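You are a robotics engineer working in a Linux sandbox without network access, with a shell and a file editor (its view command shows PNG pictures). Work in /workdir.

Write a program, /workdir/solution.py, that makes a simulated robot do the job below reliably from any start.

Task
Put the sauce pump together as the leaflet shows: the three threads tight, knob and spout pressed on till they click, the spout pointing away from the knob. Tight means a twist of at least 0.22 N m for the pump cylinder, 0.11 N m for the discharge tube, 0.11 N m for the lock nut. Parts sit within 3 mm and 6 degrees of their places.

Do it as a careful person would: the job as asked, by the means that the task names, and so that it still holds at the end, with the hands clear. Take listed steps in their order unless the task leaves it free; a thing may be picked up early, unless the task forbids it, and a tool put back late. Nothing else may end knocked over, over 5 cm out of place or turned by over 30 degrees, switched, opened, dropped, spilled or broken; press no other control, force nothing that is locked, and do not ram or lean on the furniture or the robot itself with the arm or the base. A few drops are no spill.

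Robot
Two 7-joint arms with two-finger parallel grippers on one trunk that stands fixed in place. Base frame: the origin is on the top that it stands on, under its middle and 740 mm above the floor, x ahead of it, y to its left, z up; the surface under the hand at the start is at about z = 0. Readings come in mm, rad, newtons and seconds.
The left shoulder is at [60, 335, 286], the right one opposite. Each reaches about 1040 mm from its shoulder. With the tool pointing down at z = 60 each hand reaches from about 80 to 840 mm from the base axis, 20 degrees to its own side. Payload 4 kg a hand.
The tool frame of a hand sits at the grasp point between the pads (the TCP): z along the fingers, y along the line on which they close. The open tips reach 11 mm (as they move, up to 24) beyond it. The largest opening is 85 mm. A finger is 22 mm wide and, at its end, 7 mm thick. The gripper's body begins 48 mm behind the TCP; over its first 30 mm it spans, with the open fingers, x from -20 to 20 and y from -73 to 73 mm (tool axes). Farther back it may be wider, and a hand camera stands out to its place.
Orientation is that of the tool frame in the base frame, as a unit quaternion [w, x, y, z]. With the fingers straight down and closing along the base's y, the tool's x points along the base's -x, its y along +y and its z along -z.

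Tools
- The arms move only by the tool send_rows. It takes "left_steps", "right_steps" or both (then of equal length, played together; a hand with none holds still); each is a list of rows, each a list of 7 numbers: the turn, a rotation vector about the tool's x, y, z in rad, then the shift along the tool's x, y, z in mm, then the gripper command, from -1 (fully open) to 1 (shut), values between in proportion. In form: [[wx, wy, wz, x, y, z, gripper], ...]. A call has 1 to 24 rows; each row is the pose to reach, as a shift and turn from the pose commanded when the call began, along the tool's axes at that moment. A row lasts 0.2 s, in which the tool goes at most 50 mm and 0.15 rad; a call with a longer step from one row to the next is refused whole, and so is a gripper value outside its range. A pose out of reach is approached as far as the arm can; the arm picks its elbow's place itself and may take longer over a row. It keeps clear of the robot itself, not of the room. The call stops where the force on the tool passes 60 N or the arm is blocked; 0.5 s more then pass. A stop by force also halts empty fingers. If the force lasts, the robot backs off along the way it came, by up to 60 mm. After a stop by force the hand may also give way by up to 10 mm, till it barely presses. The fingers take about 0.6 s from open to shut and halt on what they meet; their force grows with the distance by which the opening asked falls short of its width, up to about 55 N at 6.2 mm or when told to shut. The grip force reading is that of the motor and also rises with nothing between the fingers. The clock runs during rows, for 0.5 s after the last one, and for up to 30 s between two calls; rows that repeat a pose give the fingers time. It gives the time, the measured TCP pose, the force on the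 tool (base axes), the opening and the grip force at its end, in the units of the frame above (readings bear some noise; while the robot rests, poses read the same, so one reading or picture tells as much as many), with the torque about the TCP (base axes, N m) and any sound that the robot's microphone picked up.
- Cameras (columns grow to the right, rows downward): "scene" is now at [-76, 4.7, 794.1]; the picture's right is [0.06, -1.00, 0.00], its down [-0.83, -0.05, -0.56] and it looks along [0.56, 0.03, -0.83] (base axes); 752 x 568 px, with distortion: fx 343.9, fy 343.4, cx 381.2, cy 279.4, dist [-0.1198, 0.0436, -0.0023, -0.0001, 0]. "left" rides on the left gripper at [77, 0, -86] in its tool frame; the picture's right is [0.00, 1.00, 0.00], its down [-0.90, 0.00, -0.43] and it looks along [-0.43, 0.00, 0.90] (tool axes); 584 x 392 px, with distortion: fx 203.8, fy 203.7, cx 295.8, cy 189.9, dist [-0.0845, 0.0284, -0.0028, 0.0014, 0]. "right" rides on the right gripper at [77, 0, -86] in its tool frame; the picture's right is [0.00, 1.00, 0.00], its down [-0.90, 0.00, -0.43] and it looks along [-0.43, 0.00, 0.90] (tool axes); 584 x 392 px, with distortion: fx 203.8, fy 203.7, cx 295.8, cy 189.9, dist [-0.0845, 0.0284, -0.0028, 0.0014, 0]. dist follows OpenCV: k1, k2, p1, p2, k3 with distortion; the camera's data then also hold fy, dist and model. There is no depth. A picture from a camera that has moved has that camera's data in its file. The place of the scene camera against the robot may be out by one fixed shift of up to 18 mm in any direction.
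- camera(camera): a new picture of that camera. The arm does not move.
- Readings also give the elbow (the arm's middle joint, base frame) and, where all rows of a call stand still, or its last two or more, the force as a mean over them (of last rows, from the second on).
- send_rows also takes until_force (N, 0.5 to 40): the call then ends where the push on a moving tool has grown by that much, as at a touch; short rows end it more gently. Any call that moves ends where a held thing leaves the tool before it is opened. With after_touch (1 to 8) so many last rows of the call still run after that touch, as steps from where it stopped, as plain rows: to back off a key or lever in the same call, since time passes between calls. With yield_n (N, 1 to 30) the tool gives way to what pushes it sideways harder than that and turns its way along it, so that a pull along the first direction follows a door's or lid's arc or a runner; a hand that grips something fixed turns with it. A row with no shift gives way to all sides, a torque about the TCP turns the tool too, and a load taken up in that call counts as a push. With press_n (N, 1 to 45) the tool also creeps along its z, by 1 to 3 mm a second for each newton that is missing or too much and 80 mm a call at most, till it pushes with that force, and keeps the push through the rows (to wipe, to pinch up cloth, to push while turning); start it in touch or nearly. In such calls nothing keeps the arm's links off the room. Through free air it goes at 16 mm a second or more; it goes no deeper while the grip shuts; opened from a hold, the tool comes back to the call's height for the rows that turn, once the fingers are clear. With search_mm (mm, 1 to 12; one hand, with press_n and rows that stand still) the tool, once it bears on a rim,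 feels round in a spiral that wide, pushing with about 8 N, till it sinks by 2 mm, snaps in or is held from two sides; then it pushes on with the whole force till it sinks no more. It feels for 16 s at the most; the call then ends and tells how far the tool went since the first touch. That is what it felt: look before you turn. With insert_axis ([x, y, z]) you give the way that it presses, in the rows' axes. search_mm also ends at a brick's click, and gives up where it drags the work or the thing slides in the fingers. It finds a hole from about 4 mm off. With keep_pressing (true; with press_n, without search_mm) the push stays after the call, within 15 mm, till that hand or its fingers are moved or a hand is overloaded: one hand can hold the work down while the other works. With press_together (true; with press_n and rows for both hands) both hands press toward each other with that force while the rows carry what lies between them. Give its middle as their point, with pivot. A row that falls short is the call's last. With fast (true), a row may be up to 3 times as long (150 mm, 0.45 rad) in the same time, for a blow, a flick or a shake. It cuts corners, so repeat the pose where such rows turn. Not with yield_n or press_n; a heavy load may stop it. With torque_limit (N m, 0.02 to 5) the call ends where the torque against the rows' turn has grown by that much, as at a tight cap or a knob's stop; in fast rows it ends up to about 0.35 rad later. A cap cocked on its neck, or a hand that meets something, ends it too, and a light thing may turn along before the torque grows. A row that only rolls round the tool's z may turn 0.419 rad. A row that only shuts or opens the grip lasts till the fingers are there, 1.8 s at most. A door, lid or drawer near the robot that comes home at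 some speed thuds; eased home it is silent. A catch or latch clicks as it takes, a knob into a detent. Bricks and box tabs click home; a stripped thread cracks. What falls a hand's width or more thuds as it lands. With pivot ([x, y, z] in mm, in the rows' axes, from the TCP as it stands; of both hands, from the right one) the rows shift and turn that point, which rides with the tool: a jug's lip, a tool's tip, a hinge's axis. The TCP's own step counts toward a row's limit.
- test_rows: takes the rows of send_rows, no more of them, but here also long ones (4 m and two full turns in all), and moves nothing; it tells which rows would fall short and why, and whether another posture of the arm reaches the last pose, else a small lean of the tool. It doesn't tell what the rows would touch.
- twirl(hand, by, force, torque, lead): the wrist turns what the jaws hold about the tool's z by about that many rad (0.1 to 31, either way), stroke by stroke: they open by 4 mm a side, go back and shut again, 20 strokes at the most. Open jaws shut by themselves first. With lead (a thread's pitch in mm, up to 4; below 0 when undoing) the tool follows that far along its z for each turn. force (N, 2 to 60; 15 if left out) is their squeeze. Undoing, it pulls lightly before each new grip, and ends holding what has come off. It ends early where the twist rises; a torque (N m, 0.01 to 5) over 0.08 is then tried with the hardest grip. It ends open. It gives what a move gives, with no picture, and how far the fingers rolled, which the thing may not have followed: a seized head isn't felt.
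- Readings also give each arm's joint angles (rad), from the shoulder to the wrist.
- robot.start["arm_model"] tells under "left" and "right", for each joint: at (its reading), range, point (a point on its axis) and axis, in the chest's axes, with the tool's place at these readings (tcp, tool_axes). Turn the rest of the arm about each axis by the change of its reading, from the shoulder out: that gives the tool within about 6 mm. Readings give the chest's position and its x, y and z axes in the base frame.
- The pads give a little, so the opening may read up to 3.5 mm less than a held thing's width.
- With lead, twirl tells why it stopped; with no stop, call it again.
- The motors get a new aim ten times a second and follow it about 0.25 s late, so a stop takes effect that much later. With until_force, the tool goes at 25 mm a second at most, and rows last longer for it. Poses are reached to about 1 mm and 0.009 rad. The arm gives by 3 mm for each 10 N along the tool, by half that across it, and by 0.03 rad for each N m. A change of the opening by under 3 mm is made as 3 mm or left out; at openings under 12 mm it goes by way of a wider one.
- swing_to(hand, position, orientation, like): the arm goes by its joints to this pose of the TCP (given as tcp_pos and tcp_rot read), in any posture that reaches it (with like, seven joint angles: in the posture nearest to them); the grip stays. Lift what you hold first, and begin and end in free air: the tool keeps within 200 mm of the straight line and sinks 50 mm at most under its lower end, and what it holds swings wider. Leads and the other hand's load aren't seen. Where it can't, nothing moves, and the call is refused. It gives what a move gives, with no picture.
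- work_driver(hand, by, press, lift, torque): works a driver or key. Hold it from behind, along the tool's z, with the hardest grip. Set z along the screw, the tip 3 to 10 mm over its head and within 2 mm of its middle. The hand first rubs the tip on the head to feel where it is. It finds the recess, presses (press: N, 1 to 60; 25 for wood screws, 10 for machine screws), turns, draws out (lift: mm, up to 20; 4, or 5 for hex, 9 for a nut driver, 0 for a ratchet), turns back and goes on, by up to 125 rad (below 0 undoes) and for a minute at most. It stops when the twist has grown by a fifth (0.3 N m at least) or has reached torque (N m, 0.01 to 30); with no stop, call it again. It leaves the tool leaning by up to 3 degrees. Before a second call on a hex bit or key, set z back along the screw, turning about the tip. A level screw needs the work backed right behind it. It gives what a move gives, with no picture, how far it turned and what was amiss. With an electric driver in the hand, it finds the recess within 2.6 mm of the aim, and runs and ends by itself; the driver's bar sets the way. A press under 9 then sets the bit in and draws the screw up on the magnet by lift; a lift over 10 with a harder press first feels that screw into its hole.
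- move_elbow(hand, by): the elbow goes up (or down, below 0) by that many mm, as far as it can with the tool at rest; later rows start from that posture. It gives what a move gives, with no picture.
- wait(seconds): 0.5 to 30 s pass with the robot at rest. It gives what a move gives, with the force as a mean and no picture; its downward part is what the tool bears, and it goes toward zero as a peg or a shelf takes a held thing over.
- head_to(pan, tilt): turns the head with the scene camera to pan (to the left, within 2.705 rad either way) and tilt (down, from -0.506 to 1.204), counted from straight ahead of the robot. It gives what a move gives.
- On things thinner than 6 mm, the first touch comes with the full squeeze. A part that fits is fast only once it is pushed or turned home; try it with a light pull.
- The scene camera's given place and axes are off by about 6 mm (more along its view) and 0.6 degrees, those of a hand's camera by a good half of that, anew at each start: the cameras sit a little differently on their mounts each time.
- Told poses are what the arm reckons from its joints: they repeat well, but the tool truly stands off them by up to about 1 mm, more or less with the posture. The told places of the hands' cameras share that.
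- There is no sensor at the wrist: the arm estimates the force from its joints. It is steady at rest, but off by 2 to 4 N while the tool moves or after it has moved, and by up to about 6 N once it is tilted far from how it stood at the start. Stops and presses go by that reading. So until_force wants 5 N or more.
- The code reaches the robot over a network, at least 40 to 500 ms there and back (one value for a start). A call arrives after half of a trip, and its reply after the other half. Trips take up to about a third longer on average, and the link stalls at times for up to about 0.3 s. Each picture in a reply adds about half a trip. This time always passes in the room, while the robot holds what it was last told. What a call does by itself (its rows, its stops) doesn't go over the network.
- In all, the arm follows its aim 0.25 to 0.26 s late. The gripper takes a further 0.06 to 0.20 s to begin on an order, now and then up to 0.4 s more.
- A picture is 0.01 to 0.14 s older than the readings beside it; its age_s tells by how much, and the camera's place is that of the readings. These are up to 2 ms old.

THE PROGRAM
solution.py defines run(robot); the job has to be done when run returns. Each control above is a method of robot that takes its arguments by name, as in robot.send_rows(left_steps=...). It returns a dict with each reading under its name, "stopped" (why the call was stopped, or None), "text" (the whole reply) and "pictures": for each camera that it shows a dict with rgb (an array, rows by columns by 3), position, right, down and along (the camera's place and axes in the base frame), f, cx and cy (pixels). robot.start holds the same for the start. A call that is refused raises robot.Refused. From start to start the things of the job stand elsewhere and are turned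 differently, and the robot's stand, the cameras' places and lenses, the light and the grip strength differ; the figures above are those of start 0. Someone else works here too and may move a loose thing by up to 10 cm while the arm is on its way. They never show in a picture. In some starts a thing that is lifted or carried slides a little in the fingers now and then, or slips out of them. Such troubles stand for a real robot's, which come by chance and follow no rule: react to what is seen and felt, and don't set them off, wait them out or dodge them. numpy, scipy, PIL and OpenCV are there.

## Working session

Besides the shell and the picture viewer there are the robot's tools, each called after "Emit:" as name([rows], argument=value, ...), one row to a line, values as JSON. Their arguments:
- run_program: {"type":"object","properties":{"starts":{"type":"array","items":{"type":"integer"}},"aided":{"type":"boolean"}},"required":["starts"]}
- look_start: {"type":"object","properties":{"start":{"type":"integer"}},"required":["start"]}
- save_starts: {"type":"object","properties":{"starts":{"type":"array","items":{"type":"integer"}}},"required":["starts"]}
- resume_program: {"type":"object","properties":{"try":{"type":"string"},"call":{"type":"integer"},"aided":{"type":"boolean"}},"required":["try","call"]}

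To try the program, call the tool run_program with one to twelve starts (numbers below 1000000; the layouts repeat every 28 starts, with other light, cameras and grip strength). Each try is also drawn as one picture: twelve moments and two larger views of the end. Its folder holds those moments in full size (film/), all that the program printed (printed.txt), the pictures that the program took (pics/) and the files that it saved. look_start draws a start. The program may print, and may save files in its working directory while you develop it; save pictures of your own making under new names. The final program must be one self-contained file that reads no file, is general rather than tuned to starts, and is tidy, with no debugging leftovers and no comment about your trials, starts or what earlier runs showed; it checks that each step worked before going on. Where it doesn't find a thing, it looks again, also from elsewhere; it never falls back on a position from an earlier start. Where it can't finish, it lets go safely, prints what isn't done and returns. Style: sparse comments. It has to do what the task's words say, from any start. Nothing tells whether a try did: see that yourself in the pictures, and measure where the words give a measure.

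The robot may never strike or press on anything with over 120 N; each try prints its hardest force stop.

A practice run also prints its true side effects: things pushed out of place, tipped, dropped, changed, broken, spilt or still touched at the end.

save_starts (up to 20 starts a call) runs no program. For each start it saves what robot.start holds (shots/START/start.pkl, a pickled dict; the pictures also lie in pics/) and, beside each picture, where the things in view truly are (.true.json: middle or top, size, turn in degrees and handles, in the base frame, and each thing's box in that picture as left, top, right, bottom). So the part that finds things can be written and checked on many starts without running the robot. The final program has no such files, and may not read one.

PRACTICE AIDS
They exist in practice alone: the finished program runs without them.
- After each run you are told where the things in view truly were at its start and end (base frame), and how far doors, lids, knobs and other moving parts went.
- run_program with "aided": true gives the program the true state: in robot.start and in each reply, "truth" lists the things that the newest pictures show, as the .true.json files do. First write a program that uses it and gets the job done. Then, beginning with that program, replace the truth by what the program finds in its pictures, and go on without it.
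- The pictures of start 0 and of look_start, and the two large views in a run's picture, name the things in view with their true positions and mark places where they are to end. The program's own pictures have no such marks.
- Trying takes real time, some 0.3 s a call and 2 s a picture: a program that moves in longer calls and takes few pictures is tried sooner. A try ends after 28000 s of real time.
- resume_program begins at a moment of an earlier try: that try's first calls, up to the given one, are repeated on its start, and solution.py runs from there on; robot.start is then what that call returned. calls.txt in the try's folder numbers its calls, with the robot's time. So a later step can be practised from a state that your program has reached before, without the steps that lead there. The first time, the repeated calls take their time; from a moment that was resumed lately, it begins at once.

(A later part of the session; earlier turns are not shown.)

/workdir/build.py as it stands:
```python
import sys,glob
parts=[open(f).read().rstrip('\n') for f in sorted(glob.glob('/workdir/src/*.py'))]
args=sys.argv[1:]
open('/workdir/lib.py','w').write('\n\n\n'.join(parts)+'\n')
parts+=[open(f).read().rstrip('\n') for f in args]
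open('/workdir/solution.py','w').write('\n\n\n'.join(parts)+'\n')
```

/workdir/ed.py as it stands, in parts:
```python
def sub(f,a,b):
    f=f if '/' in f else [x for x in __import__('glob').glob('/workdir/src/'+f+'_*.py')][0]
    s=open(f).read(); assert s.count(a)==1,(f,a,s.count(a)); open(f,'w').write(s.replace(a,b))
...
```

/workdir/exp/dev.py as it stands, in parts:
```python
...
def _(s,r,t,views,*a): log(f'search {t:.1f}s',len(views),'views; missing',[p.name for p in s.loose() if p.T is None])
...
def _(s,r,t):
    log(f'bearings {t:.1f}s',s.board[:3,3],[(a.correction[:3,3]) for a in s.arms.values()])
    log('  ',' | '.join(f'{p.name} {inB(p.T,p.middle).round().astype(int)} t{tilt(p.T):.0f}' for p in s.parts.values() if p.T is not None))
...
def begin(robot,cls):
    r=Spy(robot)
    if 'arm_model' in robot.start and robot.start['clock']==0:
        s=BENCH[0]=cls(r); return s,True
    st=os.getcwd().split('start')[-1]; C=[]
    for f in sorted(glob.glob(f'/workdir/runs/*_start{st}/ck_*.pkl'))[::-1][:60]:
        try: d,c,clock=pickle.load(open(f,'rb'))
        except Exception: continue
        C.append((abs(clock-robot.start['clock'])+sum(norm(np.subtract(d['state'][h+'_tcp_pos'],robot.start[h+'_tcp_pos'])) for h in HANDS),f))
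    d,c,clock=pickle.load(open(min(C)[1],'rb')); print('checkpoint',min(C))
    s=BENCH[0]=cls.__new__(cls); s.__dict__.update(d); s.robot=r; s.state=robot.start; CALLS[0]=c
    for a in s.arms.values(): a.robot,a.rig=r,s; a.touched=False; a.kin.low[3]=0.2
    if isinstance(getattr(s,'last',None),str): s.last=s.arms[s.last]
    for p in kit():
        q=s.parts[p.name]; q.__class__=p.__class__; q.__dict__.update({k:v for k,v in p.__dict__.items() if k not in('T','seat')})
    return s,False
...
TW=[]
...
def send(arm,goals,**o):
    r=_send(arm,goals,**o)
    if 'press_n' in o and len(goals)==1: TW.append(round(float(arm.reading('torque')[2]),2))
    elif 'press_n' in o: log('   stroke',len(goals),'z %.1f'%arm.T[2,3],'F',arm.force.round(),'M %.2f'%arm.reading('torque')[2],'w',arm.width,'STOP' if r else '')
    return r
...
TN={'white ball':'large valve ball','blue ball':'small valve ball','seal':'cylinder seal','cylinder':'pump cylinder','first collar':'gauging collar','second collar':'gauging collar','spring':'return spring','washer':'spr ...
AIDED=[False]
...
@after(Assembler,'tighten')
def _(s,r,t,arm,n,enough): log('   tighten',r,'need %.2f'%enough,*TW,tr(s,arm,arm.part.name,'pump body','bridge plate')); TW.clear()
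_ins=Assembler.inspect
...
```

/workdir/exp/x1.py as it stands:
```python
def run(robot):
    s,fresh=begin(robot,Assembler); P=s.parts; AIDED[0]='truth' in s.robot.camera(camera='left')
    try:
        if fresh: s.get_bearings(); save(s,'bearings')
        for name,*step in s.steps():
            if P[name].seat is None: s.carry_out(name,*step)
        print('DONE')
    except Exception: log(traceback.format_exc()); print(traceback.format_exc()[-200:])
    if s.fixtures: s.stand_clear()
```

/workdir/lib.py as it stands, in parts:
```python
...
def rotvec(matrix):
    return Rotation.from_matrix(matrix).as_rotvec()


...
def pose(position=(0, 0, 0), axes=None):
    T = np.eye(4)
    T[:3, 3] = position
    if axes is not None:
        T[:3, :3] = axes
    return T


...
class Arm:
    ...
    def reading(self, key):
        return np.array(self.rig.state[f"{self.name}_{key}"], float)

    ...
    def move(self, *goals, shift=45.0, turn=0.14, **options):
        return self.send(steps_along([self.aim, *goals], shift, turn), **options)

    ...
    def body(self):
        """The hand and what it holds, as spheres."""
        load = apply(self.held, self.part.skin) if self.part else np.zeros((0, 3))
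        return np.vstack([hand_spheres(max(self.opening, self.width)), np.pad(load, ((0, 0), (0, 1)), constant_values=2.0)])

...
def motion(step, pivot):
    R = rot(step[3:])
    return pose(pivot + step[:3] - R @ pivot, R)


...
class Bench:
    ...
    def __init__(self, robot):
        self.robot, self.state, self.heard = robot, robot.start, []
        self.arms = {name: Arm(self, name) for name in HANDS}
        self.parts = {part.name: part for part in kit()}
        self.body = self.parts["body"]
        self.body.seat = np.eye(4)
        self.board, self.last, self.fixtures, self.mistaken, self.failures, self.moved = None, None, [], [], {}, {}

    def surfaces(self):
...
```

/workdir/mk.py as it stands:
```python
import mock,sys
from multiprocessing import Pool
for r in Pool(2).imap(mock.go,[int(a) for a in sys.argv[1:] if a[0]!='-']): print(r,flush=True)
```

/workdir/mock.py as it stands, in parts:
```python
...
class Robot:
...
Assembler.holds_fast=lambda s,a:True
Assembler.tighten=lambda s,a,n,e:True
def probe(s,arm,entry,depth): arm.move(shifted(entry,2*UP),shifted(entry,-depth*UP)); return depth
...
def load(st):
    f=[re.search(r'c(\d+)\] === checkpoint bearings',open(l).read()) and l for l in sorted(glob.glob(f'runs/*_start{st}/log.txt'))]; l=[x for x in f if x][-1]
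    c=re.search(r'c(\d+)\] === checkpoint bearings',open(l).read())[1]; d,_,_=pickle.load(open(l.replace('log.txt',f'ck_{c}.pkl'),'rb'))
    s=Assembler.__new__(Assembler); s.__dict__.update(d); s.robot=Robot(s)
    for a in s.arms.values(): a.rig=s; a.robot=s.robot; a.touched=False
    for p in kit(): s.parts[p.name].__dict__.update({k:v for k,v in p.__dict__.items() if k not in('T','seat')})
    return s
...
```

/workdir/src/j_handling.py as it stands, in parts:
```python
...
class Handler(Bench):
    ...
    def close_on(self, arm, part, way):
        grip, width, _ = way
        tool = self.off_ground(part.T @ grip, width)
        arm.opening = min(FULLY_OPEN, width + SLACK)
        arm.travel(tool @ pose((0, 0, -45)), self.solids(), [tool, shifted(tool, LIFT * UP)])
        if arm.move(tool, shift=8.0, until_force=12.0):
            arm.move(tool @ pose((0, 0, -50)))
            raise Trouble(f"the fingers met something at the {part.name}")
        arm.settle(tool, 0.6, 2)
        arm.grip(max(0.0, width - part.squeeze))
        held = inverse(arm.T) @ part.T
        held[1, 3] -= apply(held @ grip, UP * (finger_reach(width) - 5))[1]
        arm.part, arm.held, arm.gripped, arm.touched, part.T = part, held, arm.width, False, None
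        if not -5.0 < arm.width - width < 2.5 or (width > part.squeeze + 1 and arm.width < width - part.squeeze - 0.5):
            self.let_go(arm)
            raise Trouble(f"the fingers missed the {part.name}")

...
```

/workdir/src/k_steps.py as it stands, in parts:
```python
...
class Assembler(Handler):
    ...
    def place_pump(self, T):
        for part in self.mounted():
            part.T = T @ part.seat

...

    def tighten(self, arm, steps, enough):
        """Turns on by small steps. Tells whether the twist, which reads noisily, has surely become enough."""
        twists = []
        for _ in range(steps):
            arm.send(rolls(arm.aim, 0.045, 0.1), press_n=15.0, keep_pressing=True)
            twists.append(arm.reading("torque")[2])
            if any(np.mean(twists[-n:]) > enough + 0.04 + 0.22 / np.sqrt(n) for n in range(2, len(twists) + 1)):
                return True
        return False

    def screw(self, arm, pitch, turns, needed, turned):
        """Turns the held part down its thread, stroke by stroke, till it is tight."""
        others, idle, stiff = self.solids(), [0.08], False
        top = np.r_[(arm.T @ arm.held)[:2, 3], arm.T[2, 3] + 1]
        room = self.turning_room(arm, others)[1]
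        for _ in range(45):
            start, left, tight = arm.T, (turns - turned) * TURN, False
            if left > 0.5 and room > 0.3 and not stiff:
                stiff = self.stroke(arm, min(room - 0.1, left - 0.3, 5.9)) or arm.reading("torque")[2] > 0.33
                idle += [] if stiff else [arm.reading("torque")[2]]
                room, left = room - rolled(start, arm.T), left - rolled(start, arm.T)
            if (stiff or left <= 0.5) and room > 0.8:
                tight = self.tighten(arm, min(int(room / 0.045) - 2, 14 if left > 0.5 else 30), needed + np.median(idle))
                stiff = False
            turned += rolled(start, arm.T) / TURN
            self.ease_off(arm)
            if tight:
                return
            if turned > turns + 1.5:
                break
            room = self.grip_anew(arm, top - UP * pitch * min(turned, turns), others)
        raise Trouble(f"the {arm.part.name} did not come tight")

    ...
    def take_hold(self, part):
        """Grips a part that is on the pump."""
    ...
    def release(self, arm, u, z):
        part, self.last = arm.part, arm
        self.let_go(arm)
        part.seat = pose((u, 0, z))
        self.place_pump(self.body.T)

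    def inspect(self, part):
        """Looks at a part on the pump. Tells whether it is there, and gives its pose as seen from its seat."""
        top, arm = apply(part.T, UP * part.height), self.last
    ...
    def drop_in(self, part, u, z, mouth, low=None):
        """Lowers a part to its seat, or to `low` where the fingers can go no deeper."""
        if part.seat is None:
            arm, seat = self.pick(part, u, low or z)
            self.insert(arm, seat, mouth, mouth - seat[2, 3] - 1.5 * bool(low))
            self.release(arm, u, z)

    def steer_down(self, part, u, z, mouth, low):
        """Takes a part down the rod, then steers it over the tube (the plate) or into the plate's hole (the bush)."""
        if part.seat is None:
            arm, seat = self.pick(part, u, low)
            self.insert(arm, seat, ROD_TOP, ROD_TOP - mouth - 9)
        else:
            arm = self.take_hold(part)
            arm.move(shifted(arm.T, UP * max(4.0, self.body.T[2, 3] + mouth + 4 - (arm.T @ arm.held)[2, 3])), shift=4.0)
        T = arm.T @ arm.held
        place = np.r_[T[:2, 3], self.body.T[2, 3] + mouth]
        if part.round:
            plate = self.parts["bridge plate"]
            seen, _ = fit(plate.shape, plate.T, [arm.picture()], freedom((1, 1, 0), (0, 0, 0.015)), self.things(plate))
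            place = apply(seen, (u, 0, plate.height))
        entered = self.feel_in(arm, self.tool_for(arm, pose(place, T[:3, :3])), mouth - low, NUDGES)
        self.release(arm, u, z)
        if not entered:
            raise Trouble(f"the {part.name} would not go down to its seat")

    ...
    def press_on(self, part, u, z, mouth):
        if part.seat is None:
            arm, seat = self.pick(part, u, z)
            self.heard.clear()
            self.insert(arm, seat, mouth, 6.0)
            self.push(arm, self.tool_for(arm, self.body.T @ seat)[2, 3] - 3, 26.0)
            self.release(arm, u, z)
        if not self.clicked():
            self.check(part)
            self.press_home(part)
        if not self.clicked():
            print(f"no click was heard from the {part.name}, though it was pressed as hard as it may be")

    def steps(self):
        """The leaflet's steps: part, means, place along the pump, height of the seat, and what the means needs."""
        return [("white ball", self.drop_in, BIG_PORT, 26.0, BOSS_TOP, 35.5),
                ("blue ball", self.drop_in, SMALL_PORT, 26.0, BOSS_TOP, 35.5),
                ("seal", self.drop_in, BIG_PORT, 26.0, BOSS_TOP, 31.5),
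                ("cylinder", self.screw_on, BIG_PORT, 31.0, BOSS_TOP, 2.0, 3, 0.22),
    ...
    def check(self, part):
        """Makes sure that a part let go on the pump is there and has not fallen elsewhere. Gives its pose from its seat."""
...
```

```bash
cd /workdir && cat ed.py && cat > e_.py <<'EOF'
from ed import *
sub('i',"""        self.board, self.last, self.fixtures, self.mistaken, self.failures, self.moved = None, None, [], [], {}, {}
""","""        self.board, self.last, self.fixtures, self.mistaken, self.failures = None, None, [], [], {}
        self.moved, self.released = {}, set()
""")
sub('j',"""        arm.part, arm.held, arm.gripped, arm.touched, part.T = part, held, arm.width, False, None
""","""        arm.part, arm.held, arm.gripped, arm.touched, part.T = part, held, arm.width, False, None
        self.released.discard(part.name)
""")
sub('k',"""        part.seat = pose((u, 0, z))
        self.place_pump(self.body.T)

    def inspect""","""        part.seat = pose((u, 0, z))
        self.released.add(part.name)
        self.place_pump(self.body.T)

    def inspect""")
sub('k',"""            self.release(arm, u, z)

    def steer_down""","""            self.release(arm, u, z)
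        self.check(part)

    def steer_down""")
sub('k',"""        if not entered:
            raise Trouble""","""        if self.check(part)[2, 3] > 2.2 or not entered:
            raise Trouble""")
sub('k',"""            self.release(arm, u, z)

    def press_on""","""            self.release(arm, u, z)
        self.check(part)

    def press_on""")
sub('k',"""pressed as hard as it may be")
""","""pressed as hard as it may be")
        askew = rotvec(self.check(part)[:3, :3])[2]
        if not part.round and abs(askew) > 0.08:
            arm = self.take_hold(part)
            arm.move(motion(np.r_[0, 0, 0, 0, 0, -askew], (arm.T @ arm.held)[:3, 3]) @ arm.aim, turn=0.03)
            self.release(arm, u, z)
""")
sub('k',"def tighten(self, arm, steps, enough):","def tighten(self, arm, steps, enough, press):")
sub('k',"press_n=15.0, keep_pressing=True","press_n=press, keep_pressing=True")
sub('k',"""14 if left > 0.5 else 30), needed + np.median(idle))""","""14 if left > 0.5 else 30), needed + np.median(idle),
                                     7 + 45 * needed)""")
sub('./mock.py',"Assembler.tighten=lambda s,a,n,e:True","Assembler.tighten=lambda s,*a:True")
sub('./mock.py',"s.__dict__.update(d); s.robot=Robot(s)","s.released=set(); s.__dict__.update(d); s.robot=Robot(s)")
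sub('./exp/dev.py',"s=BENCH[0]=cls.__new__(cls); s.__dict__.update(d)","s=BENCH[0]=cls.__new__(cls); s.released=set(); s.__dict__.update(d)")
sub('./exp/dev.py',"def _(s,r,t,arm,n,enough): log","def _(s,r,t,arm,n,enough,press): log")
sub('./exp/dev.py',"""TW.append(round(float(arm.reading('torque')[2]),2))
""","""
        x='%.0f'%(100*arm.reading('torque')[2])
        if AIDED[0] and YAWS[0]:
            T={t['name']:t['yaw'] for t in arm.robot.camera(camera=arm.name).get('truth') or []}; n=TN.get(arm.part.name,arm.part.name)
            x+=f":{T.get(n,'?')}/{T.get('pump body','?')}"
        TW.append(x)
""")
sub('./exp/dev.py',"TW=[]\n","TW=[]; YAWS=[True]\n")
EOF
python3 e_.py && cat off.py && python3 build.py exp/dev.py exp/x1.py && export OMP_NUM_THREADS=1 OPENBLAS_NUM_THREADS=1 && timeout 560 python3 mk.py 13 14 15 16 19 20 22 0
```

```text
def sub(f,a,b):
    f=f if '/' in f else [x for x in __import__('glob').glob('/workdir/src/'+f+'_*.py')][0]
    s=open(f).read(); assert s.count(a)==1,(f,a,s.count(a)); open(f,'w').write(s.replace(a,b))
def between(f,a,z,b):
    f=f if '/' in f else [x for x in __import__('glob').glob('/workdir/src/'+f+'_*.py')][0]
    s=open(f).read(); i=s.index(a); j=s.index(z,i+1) if z else len(s); open(f,'w').write(s[:i]+b+s[j:])
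"""offline access to checkpoints and saved views"""
import lib,sys,pickle,glob
from dv import *
sys.modules['solmod']=lib
np.set_printoptions(suppress=True,precision=2,linewidth=200)
def ck(run,c,cls=None):
    d,_,_=pickle.load(open(glob.glob(f'runs/*{run}/ck_{c}.pkl')[-1],'rb')); cls=cls or getattr(lib,'Assembler',Handler)
    s=cls.__new__(cls); s.__dict__.update(d)
    for a in s.arms.values(): a.rig=s
    for p in kit(): s.parts[p.name].__dict__.update({k:v for k,v in p.__dict__.items() if k not in('T','seat')})
    return s
def vw(s,run,c):
    d=pickle.load(open(glob.glob(f'runs/*{run}/vw/{c}.pkl')[-1],'rb')); v=View.__new__(View); v.__dict__.update(d); v.rgb=cv2.imdecode(d['png'],1); v.arm=s.arms[d['hand']]; v.hand=[b.moved(inverse(v.tool)) for b in v.blinds[:12]]; return v
== 13: sim 1279s cpu 80s | cylinder l89>0p60 l0>Fp0 | tube l82>0p45 l0>Fp0 | plunger r94>0p60 r0>Fp0 | spring r1>0p15 r0>Fp0 | spout r92>102p80!17s l102>Fp40
   views 1 spout take
== 14: sim 1225s cpu 73s | cylinder r89>0p60 r0>Fp0 | tube r92>0p90 r0>Fp0 | nut r47>0p45 r0>Fp0 | spring r80>0p45 r0>Fp0 | spout l101>102p104!17s l102>Fp50
== 15: sim 1267s cpu 72s | cylinder l91>0p90 l90>0p60 r0>Fp0 | tube r93>0p75 r0>Fp0 | spout r89>102p90!17s l102>Fp50
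   PRINT cylinder: the left arm found no way to [365. 157. 114.]
== 16: sim 1333s cpu 73s | ball l0>0p15 r0>Fp0 | cylinder l90>0p75 r0>Fp0 | tube r92>0p75 r0>Fp0 | nut r91>40p75 r0>Fp0 | bush r90>0p60 r0>Fp25 | spout r102>102p104!16s l102>Fp50multiprocessing.pool.RemoteTraceback: 
"""
Traceback (most recent call last):
  File "/workdir/mock.py", line 93, in go
    try: s.carry_out(name,*step)
         ~~~~~~~~~~~^^^^^^^^^^^^
  File "/workdir/lib.py", line 2123, in carry_out
    return step(part, u, z, *how)
  File "/workdir/lib.py", line 2023, in steer_down
    arm, seat = self.pick(part, u, low)
                ~~~~~~~~~^^^^^^^^^^^^^^
  File "/workdir/lib.py", line 1969, in pick
    arm, seat = self.fetch(part, self.body.T @ pose((u, 0, z)))
                ~~~~~~~~~~^^^^^^^^^^^^^^^^^^^^^^^^^^^^^^^^^^^^^
  File "/workdir/lib.py", line 1698, in fetch
    self.locate(part)
    ~~~~~~~~~~~^^^^^^
  File "/workdir/lib.py", line 1433, in locate
    self.recheck(views)
    ~~~~~~~~~~~~^^^^^^^
  File "/workdir/lib.py", line 1448, in recheck
    clear = [v for v in views if norm(v.eye - part.centre) < 380 and v.sees(points, others, 25).mean() > 0.8]
                                      ^^^^^
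AttributeError: 'types.SimpleNamespace' object has no attribute 'eye'
"""

The above exception was the direct cause of the following exception:

Traceback (most recent call last):
  File "/workdir/mk.py", line 3, in <module>
    for r in Pool(2).imap(mock.go,[int(a) for a in sys.argv[1:] if a[0]!='-']): print(r,flush=True)
             ~~~~~~~~~~~~^^^^^^^^^^^^^^^^^^^^^^^^^^^^^^^^^^^^^^^^^^^^^^^^^^^^^
AttributeError: 'types.SimpleNamespace' object has no attribute 'eye'
```

```bash
cd /workdir && python3 build.py exp/dev.py exp/x1.py && python3 -c "import ast;ast.parse(open('solution.py').read())"
```

```text
(no output)
```

Emit:
run_program(starts=[13,14,15,16,17,18,20,24,25,26,27,8], aided=true)

```text
start 13: the program ran to its end; ended at 1959 s after 1215 calls; force stops 0; side effects: none; picture: runs/049_start13/film.png
truly, at the start (base frame, mm): large valve ball middle [612.0, 122.0, 20.0], turned -28.0 degrees; small valve ball middle [528.0, 164.0, 19.0], turned 15.0 degrees; cylinder seal middle [651.0, -28.0, 23.0], turned 135.0 degrees; plunger middle [548.0, -354.0, 11.0], turned -48.0 degrees; bridge plate middle [435.0, 230.0, 24.0], turned 135.0 degrees; guide bush middle [494.0, -147.0, 20.0], turned 92.0 degrees; gauging collar middle [752.0, -108.0, 22.0], turned 135.0 degrees; gauging collar middle [706.0, -154.0, 22.0], turned 135.0 degrees; return spring middle [515.0, 46.0, 37.0], turned 45.0 degrees; spring washer middle [516.0, 106.0, 24.0], turned 135.0 degrees; pump cylinder middle [442.0, -71.0, 32.0], turned 144.0 degrees; discharge tube middle [236.0, 125.0, 23.0], turned -177.0 degrees; lock nut middle [383.0, -40.0, 18.0], turned -21.0 degrees; pump knob middle [382.0, 89.0, 28.0], turned 88.0 degrees; pump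 spout middle [346.0, 23.0, 19.0], turned 50.0 degrees; sauce pump leaflet middle [258.0, -163.0, 133.0], turned 139.0 degrees
truly, at the end (base frame, mm): cylinder seal middle [509.0, -31.0, 28.0], turned 87.0 degrees; plunger middle [508.0, -31.0, 134.0], turned 180.0 degrees; bridge plate middle [491.0, -12.0, 119.0], turned 132.0 degrees; guide bush middle [508.0, -31.0, 124.0], turned 78.0 degrees; gauging collar middle [508.0, -31.0, 146.0], turned -179.0 degrees; gauging collar middle [508.0, -30.0, 136.0], turned -179.0 degrees; return spring middle [509.0, -31.0, 176.0], turned -25.0 degrees; spring washer middle [508.0, -31.0, 203.0], turned 113.0 degrees; pump cylinder middle [508.0, -30.0, 73.0], turned -2.0 degrees; discharge tube middle [466.0, 15.0, 94.0], turned 109.0 degrees; lock nut middle [466.0, 15.0, 127.0], turned 63.0 degrees; pump knob middle [508.0, -31.0, 224.0], turned 40.0 degrees; pump spout middle [447.0, 36.0, 171.0], turned 132.0 degrees
DONE

start 14: the program ran to its end; ended at 2607 s after 1740 calls; force stops 0; side effects: none; picture: runs/049_start14/film.png
truly, at the start (base frame, mm): large valve ball middle [658.0, 30.0, 20.0], turned 15.0 degrees; small valve ball middle [648.0, -88.0, 19.0], turned -36.0 degrees; cylinder seal middle [686.0, -63.0, 23.0], turned 135.0 degrees; plunger middle [599.0, -34.0, 96.0], turned -137.0 degrees; bridge plate middle [470.0, 195.0, 24.0], turned 135.0 degrees; guide bush middle [794.0, -88.0, 20.0], turned -81.0 degrees; gauging collar middle [787.0, -143.0, 22.0], turned 135.0 degrees; gauging collar middle [741.0, -189.0, 22.0], turned 135.0 degrees; return spring middle [855.0, -76.0, 8.0], turned 139.0 degrees; spring washer middle [552.0, 71.0, 24.0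], turned 135.0 degrees; pump cylinder middle [612.0, 102.0, 32.0], turned -99.0 degrees; discharge tube middle [311.0, 131.0, 25.0], turned 132.0 degrees; lock nut middle [539.0, -209.0, 14.0], turned -32.0 degrees; pump knob middle [392.0, 127.0, 28.0], turned -130.0 degrees; pump spout middle [458.0, -102.0, 20.0], turned 19.0 degrees; sauce pump leaflet middle [295.0, -194.0, 133.0], turned 132.0 degrees
truly, at the end (base frame, mm): cylinder seal middle [545.0, -63.0, 28.0], turned 146.0 degrees; plunger middle [543.0, -65.0, 134.0], turned -161.0 degrees; bridge plate middle [526.0, -46.0, 119.0], turned 129.0 degrees; guide bush middle [542.0, -65.0, 124.0], turned -34.0 degrees; gauging collar middle [542.0, -65.0, 146.0], turned 82.0 degrees; gauging collar middle [543.0, -65.0, 136.0], turned 177.0 degrees; return spring middle [541.0, -67.0, 176.0], turned -119.0 degrees; spring washer middle [542.0, -67.0, 203.0], turned 151.0 degrees; pump cylinder middle [544.0, -63.0, 73.0], turned -94.0 degrees; discharge tube middle [503.0, -17.0, 94.0], turned -60.0 degrees; lock nut middle [503.0, -17.0, 127.0], turned -174.0 degrees; pump knob middle [541.0, -66.0, 224.0], turned 34.0 degrees; pump spout middle [484.0, 4.0, 171.0], turned 131.0 degrees
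guide bush: the guide bush would not go into its place
DONE

start 15: the program ran to its end; ended at 1784 s after 1135 calls; force stops 0; side effects: none; picture: runs/049_start15/film.png
truly, at the start (base frame, mm): large valve ball middle [605.0, -152.0, 20.0], turned -60.0 degrees; small valve ball middle [644.0, -241.0, 19.0], turned -175.0 degrees; cylinder seal middle [651.0, -28.0, 23.0], turned 135.0 degrees; plunger middle [578.0, -224.0, 96.0], turned 58.0 degrees; bridge plate middle [435.0, 230.0, 24.0], turned 135.0 degrees; guide bush middle [578.0, 4.0, 20.0], turned 112.0 degrees; gauging collar middle [752.0, -108.0, 22.0], turned 135.0 degrees; gauging collar middle [706.0, -154.0, 22.0], turned 135.0 degrees; return spring middle [649.0, -148.0, 37.0], turned 23.0 degrees; spring washer middle [516.0, 106.0, 24.0], turned 135.0 degrees; pump cylinder middle [520.0, -175.0, 32.0], turned 136.0 degrees; discharge tube middle [526.0, 56.0, 25.0], turned 56.0 degrees; lock nut middle [571.0, -99.0, 18.0], turned -169.0 degrees; pump knob middle [568.0, 147.0, 28.0], turned 157.0 degrees; pump spout middle [288.0, 78.0, 18.0], turned 73.0 degrees; sauce pump leaflet middle [282.0, -175.0, 133.0], turned 130.0 degrees
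truly, at the end (base frame, mm): cylinder seal middle [505.0, -24.0, 28.0], turned 103.0 degrees; plunger middle [506.0, -25.0, 134.0], turned 72.0 degrees; bridge plate middle [491.0, -5.0, 119.0], turned 126.0 degrees; guide bush middle [505.0, -25.0, 124.0], turned 100.0 degrees; gauging collar middle [506.0, -25.0, 146.0], turned 177.0 degrees; gauging collar middle [506.0, -25.0, 136.0], turned 109.0 degrees; return spring middle [507.0, -26.0, 176.0], turned 37.0 degrees; spring washer middle [506.0, -25.0, 203.0], turned 128.0 degrees; pump cylinder middle [506.0, -24.0, 73.0], turned -112.0 degrees; discharge tube middle [468.0, 25.0, 94.0], turned -86.0 degrees; lock nut middle [468.0, 25.0, 127.0], turned -140.0 degrees; pump knob middle [506.0, -25.0, 224.0], turned 148.0 degrees; pump spout middle [452.0, 48.0, 171.0], turned 126.0 degrees
cylinder: the left arm found no way to [365. 157. 114.]
DONE

start 16: the program ran to its end; ended at 2723 s after 1402 calls; force stops 0; side effects: none; picture: runs/049_start16/film.png
truly, at the start (base frame, mm): large valve ball middle [560.0, -170.0, 20.0], turned -177.0 degrees; cylinder seal middle [686.0, -64.0, 23.0], turned 135.0 degrees; plunger middle [646.0, 42.0, 96.0], turned 11.0 degrees; bridge plate middle [470.0, 194.0, 24.0], turned 135.0 degrees; guide bush middle [802.0, -207.0, 13.0], turned -138.0 degrees; gauging collar middle [787.0, -144.0, 22.0], turned 135.0 degrees; gauging collar middle [741.0, -190.0, 22.0], turned 135.0 degrees; return spring middle [414.0, -66.0, 37.0], turned 48.0 degrees; spring washer middle [552.0, 71.0, 24.0], turned 135.0 degrees; pump cylinder middle [506.0, -134.0, 33.0], turned 45.0 degrees; discharge tube middle [386.0, 112.0, 25.0], turned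 71.0 degrees; lock nut middle [318.0, 1.0, 13.0], turned 128.0 degrees; pump knob middle [317.0, 155.0, 28.0], turned 111.0 degrees; pump spout middle [531.0, 107.0, 21.0], turned 62.0 degrees; sauce pump leaflet middle [361.0, -245.0, 133.0], turned 138.0 degrees; pump body middle [520.0, -46.0, 25.0], turned 135.0 degrees
truly, at the end (base frame, mm): cylinder seal middle [687.0, -61.0, 23.0], turned 135.0 degrees; plunger middle [526.0, -59.0, 135.0], turned -15.0 degrees; bridge plate middle [509.0, -38.0, 119.0], turned 115.0 degrees; guide bush middle [583.0, -53.0, 20.0], turned -53.0 degrees; gauging collar middle [526.0, -59.0, 136.0], turned -158.0 degrees; gauging collar middle [526.0, -59.0, 126.0], turned 178.0 degrees; return spring middle [525.0, -61.0, 166.0], turned 20.0 degrees; spring washer middle [526.0, -62.0, 193.0], turned 99.0 degrees; pump cylinder middle [526.0, -56.0, 73.0], turned 91.0 degrees; discharge tube middle [493.0, -3.0, 94.0], turned -113.0 degrees; lock nut middle [494.0, -3.0, 127.0], turned -41.0 degrees; pump knob middle [525.0, -63.0, 225.0], turned 78.0 degrees; pump spout middle [483.0, 23.0, 171.0], turned 111.0 degrees; sauce pump leaflet middle [361.0, -245.0, 133.0], turned 138.0 degrees
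seal: the seal is not to be found
the seal is hard to see on the pump, but lies nowhere else
guide bush: the guide bush is not to be found
the guide bush is hard to see on the pump, but lies nowhere else
knob: the knob is not to be found
the knob is hard to see on the pump, but lies nowhere else
DONE

start 17: the program ran to its end; ended at 2404 s after 1380 calls; force stops 0; side effects: none; picture: runs/049_start17/film.png
truly, at the start (base frame, mm): large valve ball middle [429.0, 159.0, 20.0], turned -129.0 degrees; small valve ball middle [680.0, -154.0, 19.0], turned -179.0 degrees; cylinder seal middle [671.0, -28.0, 23.0], turned 135.0 degrees; plunger middle [606.0, 0.0, 96.0], turned -83.0 degrees; bridge plate middle [455.0, 230.0, 24.0], turned 135.0 degrees; guide bush middle [574.0, -72.0, 20.0], turned 58.0 degrees; gauging collar middle [772.0, -108.0, 22.0], turned 135.0 degrees; gauging collar middle [726.0, -154.0, 22.0], turned 135.0 degrees; return spring middle [562.0, -121.0, 37.0], turned 108.0 degrees; spring washer middle [536.0, 106.0, 24.0], turned 135.0 degrees; pump cylinder middle [600.0, -161.0, 33.0], turned 148.0 degrees; discharge tube middle [505.0, -147.0, 23.0], turned -115.0 degrees; lock nut middle [501.0, 129.0, 18.0], turned -153.0 degrees; pump knob middle [424.0, 50.0, 28.0], turned 51.0 degrees; pump spout middle [276.0, 73.0, 16.0], turned -4.0 degrees; pump drying board middle [536.0, 21.0, 13.0], turned 135.0 degrees
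truly, at the end (base frame, mm): cylinder seal middle [672.0, -29.0, 23.0], turned 135.0 degrees; plunger middle [528.0, -28.0, 134.0], turned -84.0 degrees; bridge plate middle [513.0, -9.0, 119.0], turned 131.0 degrees; guide bush middle [528.0, -28.0, 124.0], turned 59.0 degrees; gauging collar middle [528.0, -27.0, 146.0], turned -149.0 degrees; gauging collar middle [528.0, -27.0, 136.0], turned 44.0 degrees; return spring middle [528.0, -27.0, 176.0], turned 107.0 degrees; spring washer middle [528.0, -27.0, 203.0], turned 147.0 degrees; pump cylinder middle [528.0, -28.0, 73.0], turned -140.0 degrees; discharge tube middle [487.0, 20.0, 94.0], turned -137.0 degrees; lock nut middle [487.0, 20.0, 127.0], turned -150.0 degrees; pump knob middle [528.0, -28.0, 224.0], turned 50.0 degrees; pump spout middle [479.0, 47.0, 172.0], turned 106.0 degrees; sauce pump leaflet middle [367.0, -253.0, 133.0], turned 134.0 degrees
seal: the seal is not to be found
the seal is hard to see on the pump, but lies nowhere else
lock nut: the lock nut slipped from the fingers
first collar: the first collar slipped from the fingers
first collar: the first collar slipped from the fingers
spout: the spout slipped from the fingers
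spout: the spout is not to be found
the spout is hard to see on the pump, but lies nowhere else
DONE

start 18: the program ran to its end; ended at 2133 s after 1180 calls; force stops 0; side effects: none; picture: runs/049_start18/film.png
truly, at the start (base frame, mm): large valve ball middle [629.0, 87.0, 20.0], turned 116.0 degrees; small valve ball middle [523.0, -152.0, 19.0], turned -36.0 degrees; cylinder seal middle [580.0, 43.0, 23.0], turned 135.0 degrees; plunger middle [485.0, -123.0, 96.0], turned -106.0 degrees; bridge plate middle [364.0, 301.0, 24.0], turned 135.0 degrees; guide bush middle [556.0, -218.0, 13.0], turned 44.0 degrees; gauging collar middle [681.0, -37.0, 22.0], turned 135.0 degrees; gauging collar middle [635.0, -83.0, 22.0], turned 135.0 degrees; return spring middle [508.0, 213.0, 37.0], turned -109.0 degrees; spring washer middle [445.0, 177.0, 24.0], turned 135.0 degrees; pump cylinder middle [699.0, 22.0, 32.0], turned 123.0 degrees; discharge tube middle [500.0, -29.0, 25.0], turned 80.0 degrees; lock nut middle [358.0, 137.0, 18.0], turned 93.0 degrees; pump knob middle [372.0, -22.0, 28.0], turned 83.0 degrees; pump spout middle [272.0, 237.0, 21.0], turned -18.0 degrees; sauce pump leaflet middle [259.0, -167.0, 133.0], turned 141.0 degrees
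truly, at the end (base frame, mm): cylinder seal middle [438.0, 44.0, 28.0], turned 117.0 degrees; bridge plate middle [421.0, 61.0, 119.0], turned 131.0 degrees; guide bush middle [438.0, 43.0, 124.0], turned 80.0 degrees; gauging collar middle [438.0, 43.0, 146.0], turned 159.0 degrees; gauging collar middle [438.0, 43.0, 136.0], turned 107.0 degrees; return spring middle [437.0, 44.0, 176.0], turned -160.0 degrees; spring washer middle [438.0, 43.0, 203.0], turned 134.0 degrees; pump cylinder middle [438.0, 43.0, 73.0], turned -121.0 degrees; discharge tube middle [396.0, 89.0, 94.0], turned 78.0 degrees; lock nut middle [396.0, 89.0, 127.0], turned 98.0 degrees; pump knob middle [438.0, 43.0, 224.0], turned 124.0 degrees; pump spout middle [377.0, 110.0, 171.0], turned 132.0 degrees
washer: the washer slipped from the fingers
DONE

start 20: the program ran to its end; ended at 1877 s after 1097 calls; force stops 0; side effects: none; picture: runs/049_start20/film.png
truly, at the start (base frame, mm): large valve ball middle [626.0, 54.0, 20.0], turned -12.0 degrees; small valve ball middle [431.0, -49.0, 19.0], turned -132.0 degrees; cylinder seal middle [651.0, -28.0, 23.0], turned 135.0 degrees; plunger middle [609.0, -71.0, 96.0], turned -154.0 degrees; bridge plate middle [435.0, 230.0, 24.0], turned 135.0 degrees; guide bush middle [529.0, -202.0, 13.0], turned 62.0 degrees; gauging collar middle [752.0, -108.0, 22.0], turned 135.0 degrees; gauging collar middle [706.0, -154.0, 22.0], turned 135.0 degrees; return spring middle [351.0, 4.0, 37.0], turned 16.0 degrees; spring washer middle [516.0, 106.0, 24.0], turned 135.0 degrees; pump cylinder middle [773.0, -51.0, 33.0], turned -104.0 degrees; discharge tube middle [268.0, 90.0, 23.0], turned -104.0 degrees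; lock nut middle [297.0, 22.0, 13.0], turned -42.0 degrees; pump knob middle [329.0, 237.0, 28.0], turned -159.0 degrees; pump spout middle [371.0, 131.0, 21.0], turned 135.0 degrees; sauce pump leaflet middle [361.0, -254.0, 133.0], turned 130.0 degrees
truly, at the end (base frame, mm): cylinder seal middle [651.0, -27.0, 23.0], turned 135.0 degrees; plunger middle [506.0, -29.0, 134.0], turned -156.0 degrees; bridge plate middle [489.0, -11.0, 119.0], turned 132.0 degrees; guide bush middle [505.0, -28.0, 124.0], turned -56.0 degrees; gauging collar middle [506.0, -29.0, 146.0], turned 124.0 degrees; gauging collar middle [505.0, -29.0, 136.0], turned 148.0 degrees; return spring middle [507.0, -29.0, 176.0], turned -1.0 degrees; spring washer middle [506.0, -29.0, 203.0], turned 134.0 degrees; pump cylinder middle [506.0, -29.0, 73.0], turned 12.0 degrees; discharge tube middle [464.0, 17.0, 94.0], turned 97.0 degrees; lock nut middle [464.0, 17.0, 127.0], turned 60.0 degrees; pump knob middle [506.0, -29.0, 224.0], turned 93.0 degrees; pump spout middle [447.0, 38.0, 171.0], turned 130.0 degrees; sauce pump leaflet middle [361.0, -254.0, 133.0], turned 130.0 degrees
seal: the seal is not to be found
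the seal is hard to see on the pump, but lies nowhere else
DONE

start 24: the program ran to its end; ended at 891 s after 468 calls; force stops 0; side effects: none; picture: runs/049_start24/film.png
truly, at the start (base frame, mm): large valve ball middle [370.0, 211.0, 20.0], turned -158.0 degrees; small valve ball middle [396.0, 144.0, 19.0], turned 3.0 degrees; cylinder seal middle [651.0, -28.0, 23.0], turned 135.0 degrees; plunger middle [897.0, -160.0, 10.0], turned -135.0 degrees; bridge plate middle [435.0, 230.0, 24.0], turned 135.0 degrees; guide bush middle [539.0, -155.0, 20.0], turned -158.0 degrees; gauging collar middle [752.0, -108.0, 22.0], turned 135.0 degrees; gauging collar middle [706.0, -154.0, 22.0], turned 135.0 degrees; return spring middle [700.0, 16.0, 37.0], turned -4.0 degrees; spring washer middle [516.0, 106.0, 24.0], turned 135.0 degrees; pump cylinder middle [435.0, -135.0, 26.0], turned -167.0 degrees; discharge tube middle [257.0, 163.0, 23.0], turned 103.0 degrees; lock nut middle [626.0, 101.0, 18.0], turned -141.0 degrees; pump knob middle [353.0, 117.0, 28.0], turned -34.0 degrees; pump spout middle [395.0, -64.0, 17.0], turned 119.0 degrees; sauce pump leaflet middle [256.0, -158.0, 133.0], turned 140.0 degrees
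truly, at the end (base frame, mm): large valve ball middle [504.0, -26.0, 34.0], turned 126.0 degrees; cylinder seal middle [503.0, -26.0, 28.0], turned 148.0 degrees; plunger middle [897.0, -160.0, 10.0], turned -135.0 degrees; bridge plate middle [435.0, 230.0, 24.0], turned 135.0 degrees; guide bush middle [540.0, -155.0, 20.0], turned -158.0 degrees; gauging collar middle [752.0, -108.0, 22.0], turned 135.0 degrees; gauging collar middle [706.0, -154.0, 22.0], turned 135.0 degrees; return spring middle [701.0, 16.0, 37.0], turned -4.0 degrees; spring washer middle [517.0, 106.0, 24.0], turned 135.0 degrees; pump cylinder middle [504.0, -27.0, 73.0], turned 171.0 degrees; discharge tube middle [461.0, 18.0, 94.0], turned -72.0 degrees; lock nut middle [626.0, 101.0, 18.0], turned -141.0 degrees; pump knob middle [353.0, 117.0, 28.0], turned -34.0 degrees; pump spout middle [395.0, -64.0, 17.0], turned 119.0 degrees
plunger: no hand can take the plunger
self.board, known, low, high)
  File "solution.py", line 1107, in __init__
    mean = total[..., 1:3] / (total[..., :1] + 0.02)
           ~~~~~^^^^^^^^^^
TypeError: 'int' object is not subscriptable

start 25: the program ran to its end; ended at 1650 s after 1039 calls; force stops 0; side effects: none; picture: runs/049_start25/film.png
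truly, at the start (base frame, mm): large valve ball middle [620.0, -50.0, 20.0], turned 147.0 degrees; small valve ball middle [426.0, -71.0, 19.0], turned 50.0 degrees; cylinder seal middle [686.0, -63.0, 23.0], turned 135.0 degrees; plunger middle [710.0, 20.0, 96.0], turned -75.0 degrees; bridge plate middle [470.0, 195.0, 24.0], turned 135.0 degrees; guide bush middle [723.0, -235.0, 20.0], turned -59.0 degrees; gauging collar middle [787.0, -143.0, 22.0], turned 135.0 degrees; gauging collar middle [741.0, -189.0, 22.0], turned 135.0 degrees; return spring middle [625.0, 108.0, 37.0], turned 27.0 degrees; spring washer middle [552.0, 71.0, 24.0], turned 135.0 degrees; pump cylinder middle [476.0, -118.0, 32.0], turned 120.0 degrees; discharge tube middle [424.0, 41.0, 25.0], turned -161.0 degrees; lock nut middle [574.0, 171.0, 14.0], turned -159.0 degrees; pump knob middle [620.0, 41.0, 28.0], turned -86.0 degrees; pump spout middle [343.0, 131.0, 21.0], turned -59.0 degrees; sauce pump leaflet middle [421.0, -307.0, 133.0], turned 140.0 degrees
truly, at the end (base frame, mm): cylinder seal middle [538.0, -62.0, 28.0], turned 56.0 degrees; plunger middle [539.0, -62.0, 134.0], turned -122.0 degrees; bridge plate middle [522.0, -44.0, 119.0], turned 130.0 degrees; guide bush middle [539.0, -62.0, 124.0], turned -50.0 degrees; gauging collar middle [539.0, -62.0, 146.0], turned 100.0 degrees; gauging collar middle [539.0, -62.0, 136.0], turned 125.0 degrees; return spring middle [538.0, -61.0, 176.0], turned 12.0 degrees; spring washer middle [539.0, -62.0, 203.0], turned 175.0 degrees; pump cylinder middle [539.0, -62.0, 73.0], turned -67.0 degrees; discharge tube middle [497.0, -16.0, 94.0], turned 141.0 degrees; lock nut middle [497.0, -16.0, 127.0], turned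 -81.0 degrees; pump knob middle [539.0, -62.0, 224.0], turned -66.0 degrees; pump spout middle [479.0, 6.0, 171.0], turned 130.0 degrees; sauce pump leaflet middle [421.0, -307.0, 133.0], turned 140.0 degrees
white ball: the white ball slipped from the fingers
DONE

start 26: the program ran to its end; ended at 836 s after 343 calls; force stops 0; side effects: none; picture: runs/049_start26/film.png
truly, at the start (base frame, mm): large valve ball middle [579.0, -285.0, 20.0], turned 11.0 degrees; small valve ball middle [628.0, 48.0, 19.0], turned -137.0 degrees; cylinder seal middle [671.0, -99.0, 23.0], turned 135.0 degrees; plunger middle [640.0, -13.0, 96.0], turned 120.0 degrees; bridge plate middle [455.0, 159.0, 24.0], turned 135.0 degrees; guide bush middle [762.0, -82.0, 20.0], turned -6.0 degrees; gauging collar middle [772.0, -179.0, 22.0], turned 135.0 degrees; gauging collar middle [726.0, -225.0, 22.0], turned 135.0 degrees; return spring middle [627.0, -164.0, 37.0], turned 99.0 degrees; spring washer middle [536.0, 36.0, 24.0], turned 135.0 degrees; pump cylinder middle [571.0, 93.0, 33.0], turned -161.0 degrees; discharge tube middle [281.0, -25.0, 13.0], turned -179.0 degrees; lock nut middle [331.0, 105.0, 18.0], turned 54.0 degrees; pump knob middle [275.0, 35.0, 28.0], turned -25.0 degrees; pump spout middle [463.0, -179.0, 16.0], turned 95.0 degrees; pump drying board middle [536.0, -49.0, 13.0], turned 135.0 degrees
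truly, at the end (base frame, mm): large valve ball middle [521.0, -98.0, 34.0], turned 32.0 degrees; cylinder seal middle [520.0, -99.0, 28.0], turned 88.0 degrees; plunger middle [640.0, -13.0, 96.0], turned 120.0 degrees; bridge plate middle [455.0, 160.0, 24.0], turned 135.0 degrees; guide bush middle [762.0, -82.0, 20.0], turned -6.0 degrees; gauging collar middle [772.0, -178.0, 22.0], turned 135.0 degrees; gauging collar middle [726.0, -224.0, 22.0], turned 135.0 degrees; return spring middle [665.0, -147.0, 20.0], turned -32.0 degrees; spring washer middle [536.0, 36.0, 24.0], turned 135.0 degrees; pump cylinder middle [521.0, -98.0, 73.0], turned -81.0 degrees; discharge tube middle [626.0, -185.0, 25.0], turned 155.0 degrees; lock nut middle [331.0, 105.0, 18.0], turned 54.0 degrees; pump knob middle [275.0, 35.0, 28.0], turned -25.0 degrees; pump spout middle [463.0, -178.0, 16.0], turned 95.0 degrees; pump body middle [505.0, -81.0, 25.0], turned 134.0 degrees; pump drying board middle [536.0, -49.0, 13.0], turned 135.0 degrees
discharge tube: the right arm found no way to [ 560. -237.  156.]
discharge tube: the right arm found no way to [ 599. -189.   74.]
discharge tube: the right arm found no way to [ 599. -189.   74.]
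discharge tube: the right arm found no way to [ 599. -189.   74.]
discharge tube: the right arm found no way to [ 599. -189.   74.]
discharge tube: the right arm found no way to [ 599. -189.   74.]
discharge tube: the right arm found no way to [ 599. -189.   74.]
discharge tube: the right arm found no way to [ 599. -189.   74.]
y: r=f(s,*a,**k)
           ~^^^^^^^^^^
  File "solution.py", line 2127, in carry_out
    raise Trouble(f"the {name} could not be mounted")
<run_path>.Trouble: the discharge tube could not be mounted

the right arm found no way to [ 420. -520.  380.]

start 27: the program ran to its end; ended at 2046 s after 1212 calls; force stops 0; side effects: none; picture: runs/049_start27/film.png
truly, at the start (base frame, mm): large valve ball middle [336.0, 243.0, 20.0], turned -86.0 degrees; small valve ball middle [411.0, -27.0, 19.0], turned 13.0 degrees; cylinder seal middle [615.0, 7.0, 23.0], turned 135.0 degrees; plunger middle [591.0, -237.0, 96.0], turned -94.0 degrees; bridge plate middle [399.0, 265.0, 24.0], turned 135.0 degrees; guide bush middle [780.0, 35.0, 8.0], turned 52.0 degrees; gauging collar middle [716.0, -73.0, 22.0], turned 135.0 degrees; gauging collar middle [670.0, -119.0, 22.0], turned 135.0 degrees; return spring middle [549.0, -12.0, 37.0], turned 160.0 degrees; spring washer middle [481.0, 142.0, 24.0], turned 135.0 degrees; pump cylinder middle [510.0, -97.0, 33.0], turned -112.0 degrees; discharge tube middle [255.0, 122.0, 25.0], turned -35.0 degrees; lock nut middle [332.0, 169.0, 18.0], turned 79.0 degrees; pump knob middle [339.0, 40.0, 28.0], turned -155.0 degrees; pump spout middle [192.0, 197.0, 15.0], turned 58.0 degrees; sauce pump leaflet middle [298.0, -206.0, 133.0], turned 150.0 degrees
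truly, at the end (base frame, mm): cylinder seal middle [470.0, 13.0, 28.0], turned 84.0 degrees; plunger middle [471.0, 13.0, 134.0], turned -55.0 degrees; bridge plate middle [456.0, 32.0, 119.0], turned 129.0 degrees; guide bush middle [471.0, 13.0, 124.0], turned -17.0 degrees; gauging collar middle [470.0, 14.0, 146.0], turned -157.0 degrees; gauging collar middle [470.0, 13.0, 136.0], turned 129.0 degrees; return spring middle [470.0, 14.0, 176.0], turned -72.0 degrees; spring washer middle [470.0, 14.0, 203.0], turned 147.0 degrees; pump cylinder middle [470.0, 13.0, 73.0], turned 137.0 degrees; discharge tube middle [431.0, 61.0, 94.0], turned 162.0 degrees; lock nut middle [431.0, 61.0, 127.0], turned 45.0 degrees; pump knob middle [471.0, 13.0, 224.0], turned 162.0 degrees; pump spout middle [412.0, 82.0, 171.0], turned 132.0 degrees
DONE

start 8: the program ran to its end; ended at 2154 s after 1037 calls; force stops 0; side effects: none; picture: runs/049_start8/film.png
truly, at the start (base frame, mm): large valve ball middle [386.0, 27.0, 20.0], turned 72.0 degrees; cylinder seal middle [651.0, -28.0, 23.0], turned 135.0 degrees; plunger middle [610.0, -267.0, 96.0], turned 67.0 degrees; bridge plate middle [435.0, 230.0, 24.0], turned 135.0 degrees; guide bush middle [642.0, 41.0, 20.0], turned -141.0 degrees; gauging collar middle [752.0, -108.0, 22.0], turned 135.0 degrees; gauging collar middle [706.0, -154.0, 22.0], turned 135.0 degrees; return spring middle [358.0, -1.0, 37.0], turned 37.0 degrees; spring washer middle [516.0, 106.0, 24.0], turned 135.0 degrees; pump cylinder middle [772.0, -51.0, 33.0], turned -140.0 degrees; discharge tube middle [487.0, -130.0, 23.0], turned -84.0 degrees; lock nut middle [385.0, 156.0, 18.0], turned -30.0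 degrees; pump knob middle [274.0, 277.0, 16.0], turned -16.0 degrees; pump spout middle [553.0, 14.0, 21.0], turned 164.0 degrees; sauce pump leaflet middle [318.0, -220.0, 133.0], turned 140.0 degrees; pump body middle [484.0, -10.0, 25.0], turned 135.0 degrees
truly, at the end (base frame, mm): cylinder seal middle [506.0, -28.0, 28.0], turned 121.0 degrees; plunger middle [506.0, -28.0, 134.0], turned 84.0 degrees; bridge plate middle [490.0, -9.0, 119.0], turned 130.0 degrees; guide bush middle [506.0, -27.0, 124.0], turned -144.0 degrees; gauging collar middle [506.0, -27.0, 146.0], turned -179.0 degrees; gauging collar middle [506.0, -27.0, 136.0], turned 167.0 degrees; return spring middle [507.0, -27.0, 176.0], turned 7.0 degrees; spring washer middle [506.0, -27.0, 203.0], turned 133.0 degrees; pump cylinder middle [506.0, -28.0, 73.0], turned -167.0 degrees; discharge tube middle [466.0, 19.0, 94.0], turned 74.0 degrees; lock nut middle [466.0, 19.0, 127.0], turned -45.0 degrees; pump knob middle [506.0, -28.0, 224.0], turned -83.0 degrees; pump spout middle [448.0, 40.0, 171.0], turned 130.0 degrees; sauce pump leaflet middle [318.0, -220.0, 133.0], turned 140.0 degrees
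blue ball: the blue ball slipped from the fingers
DONE
```

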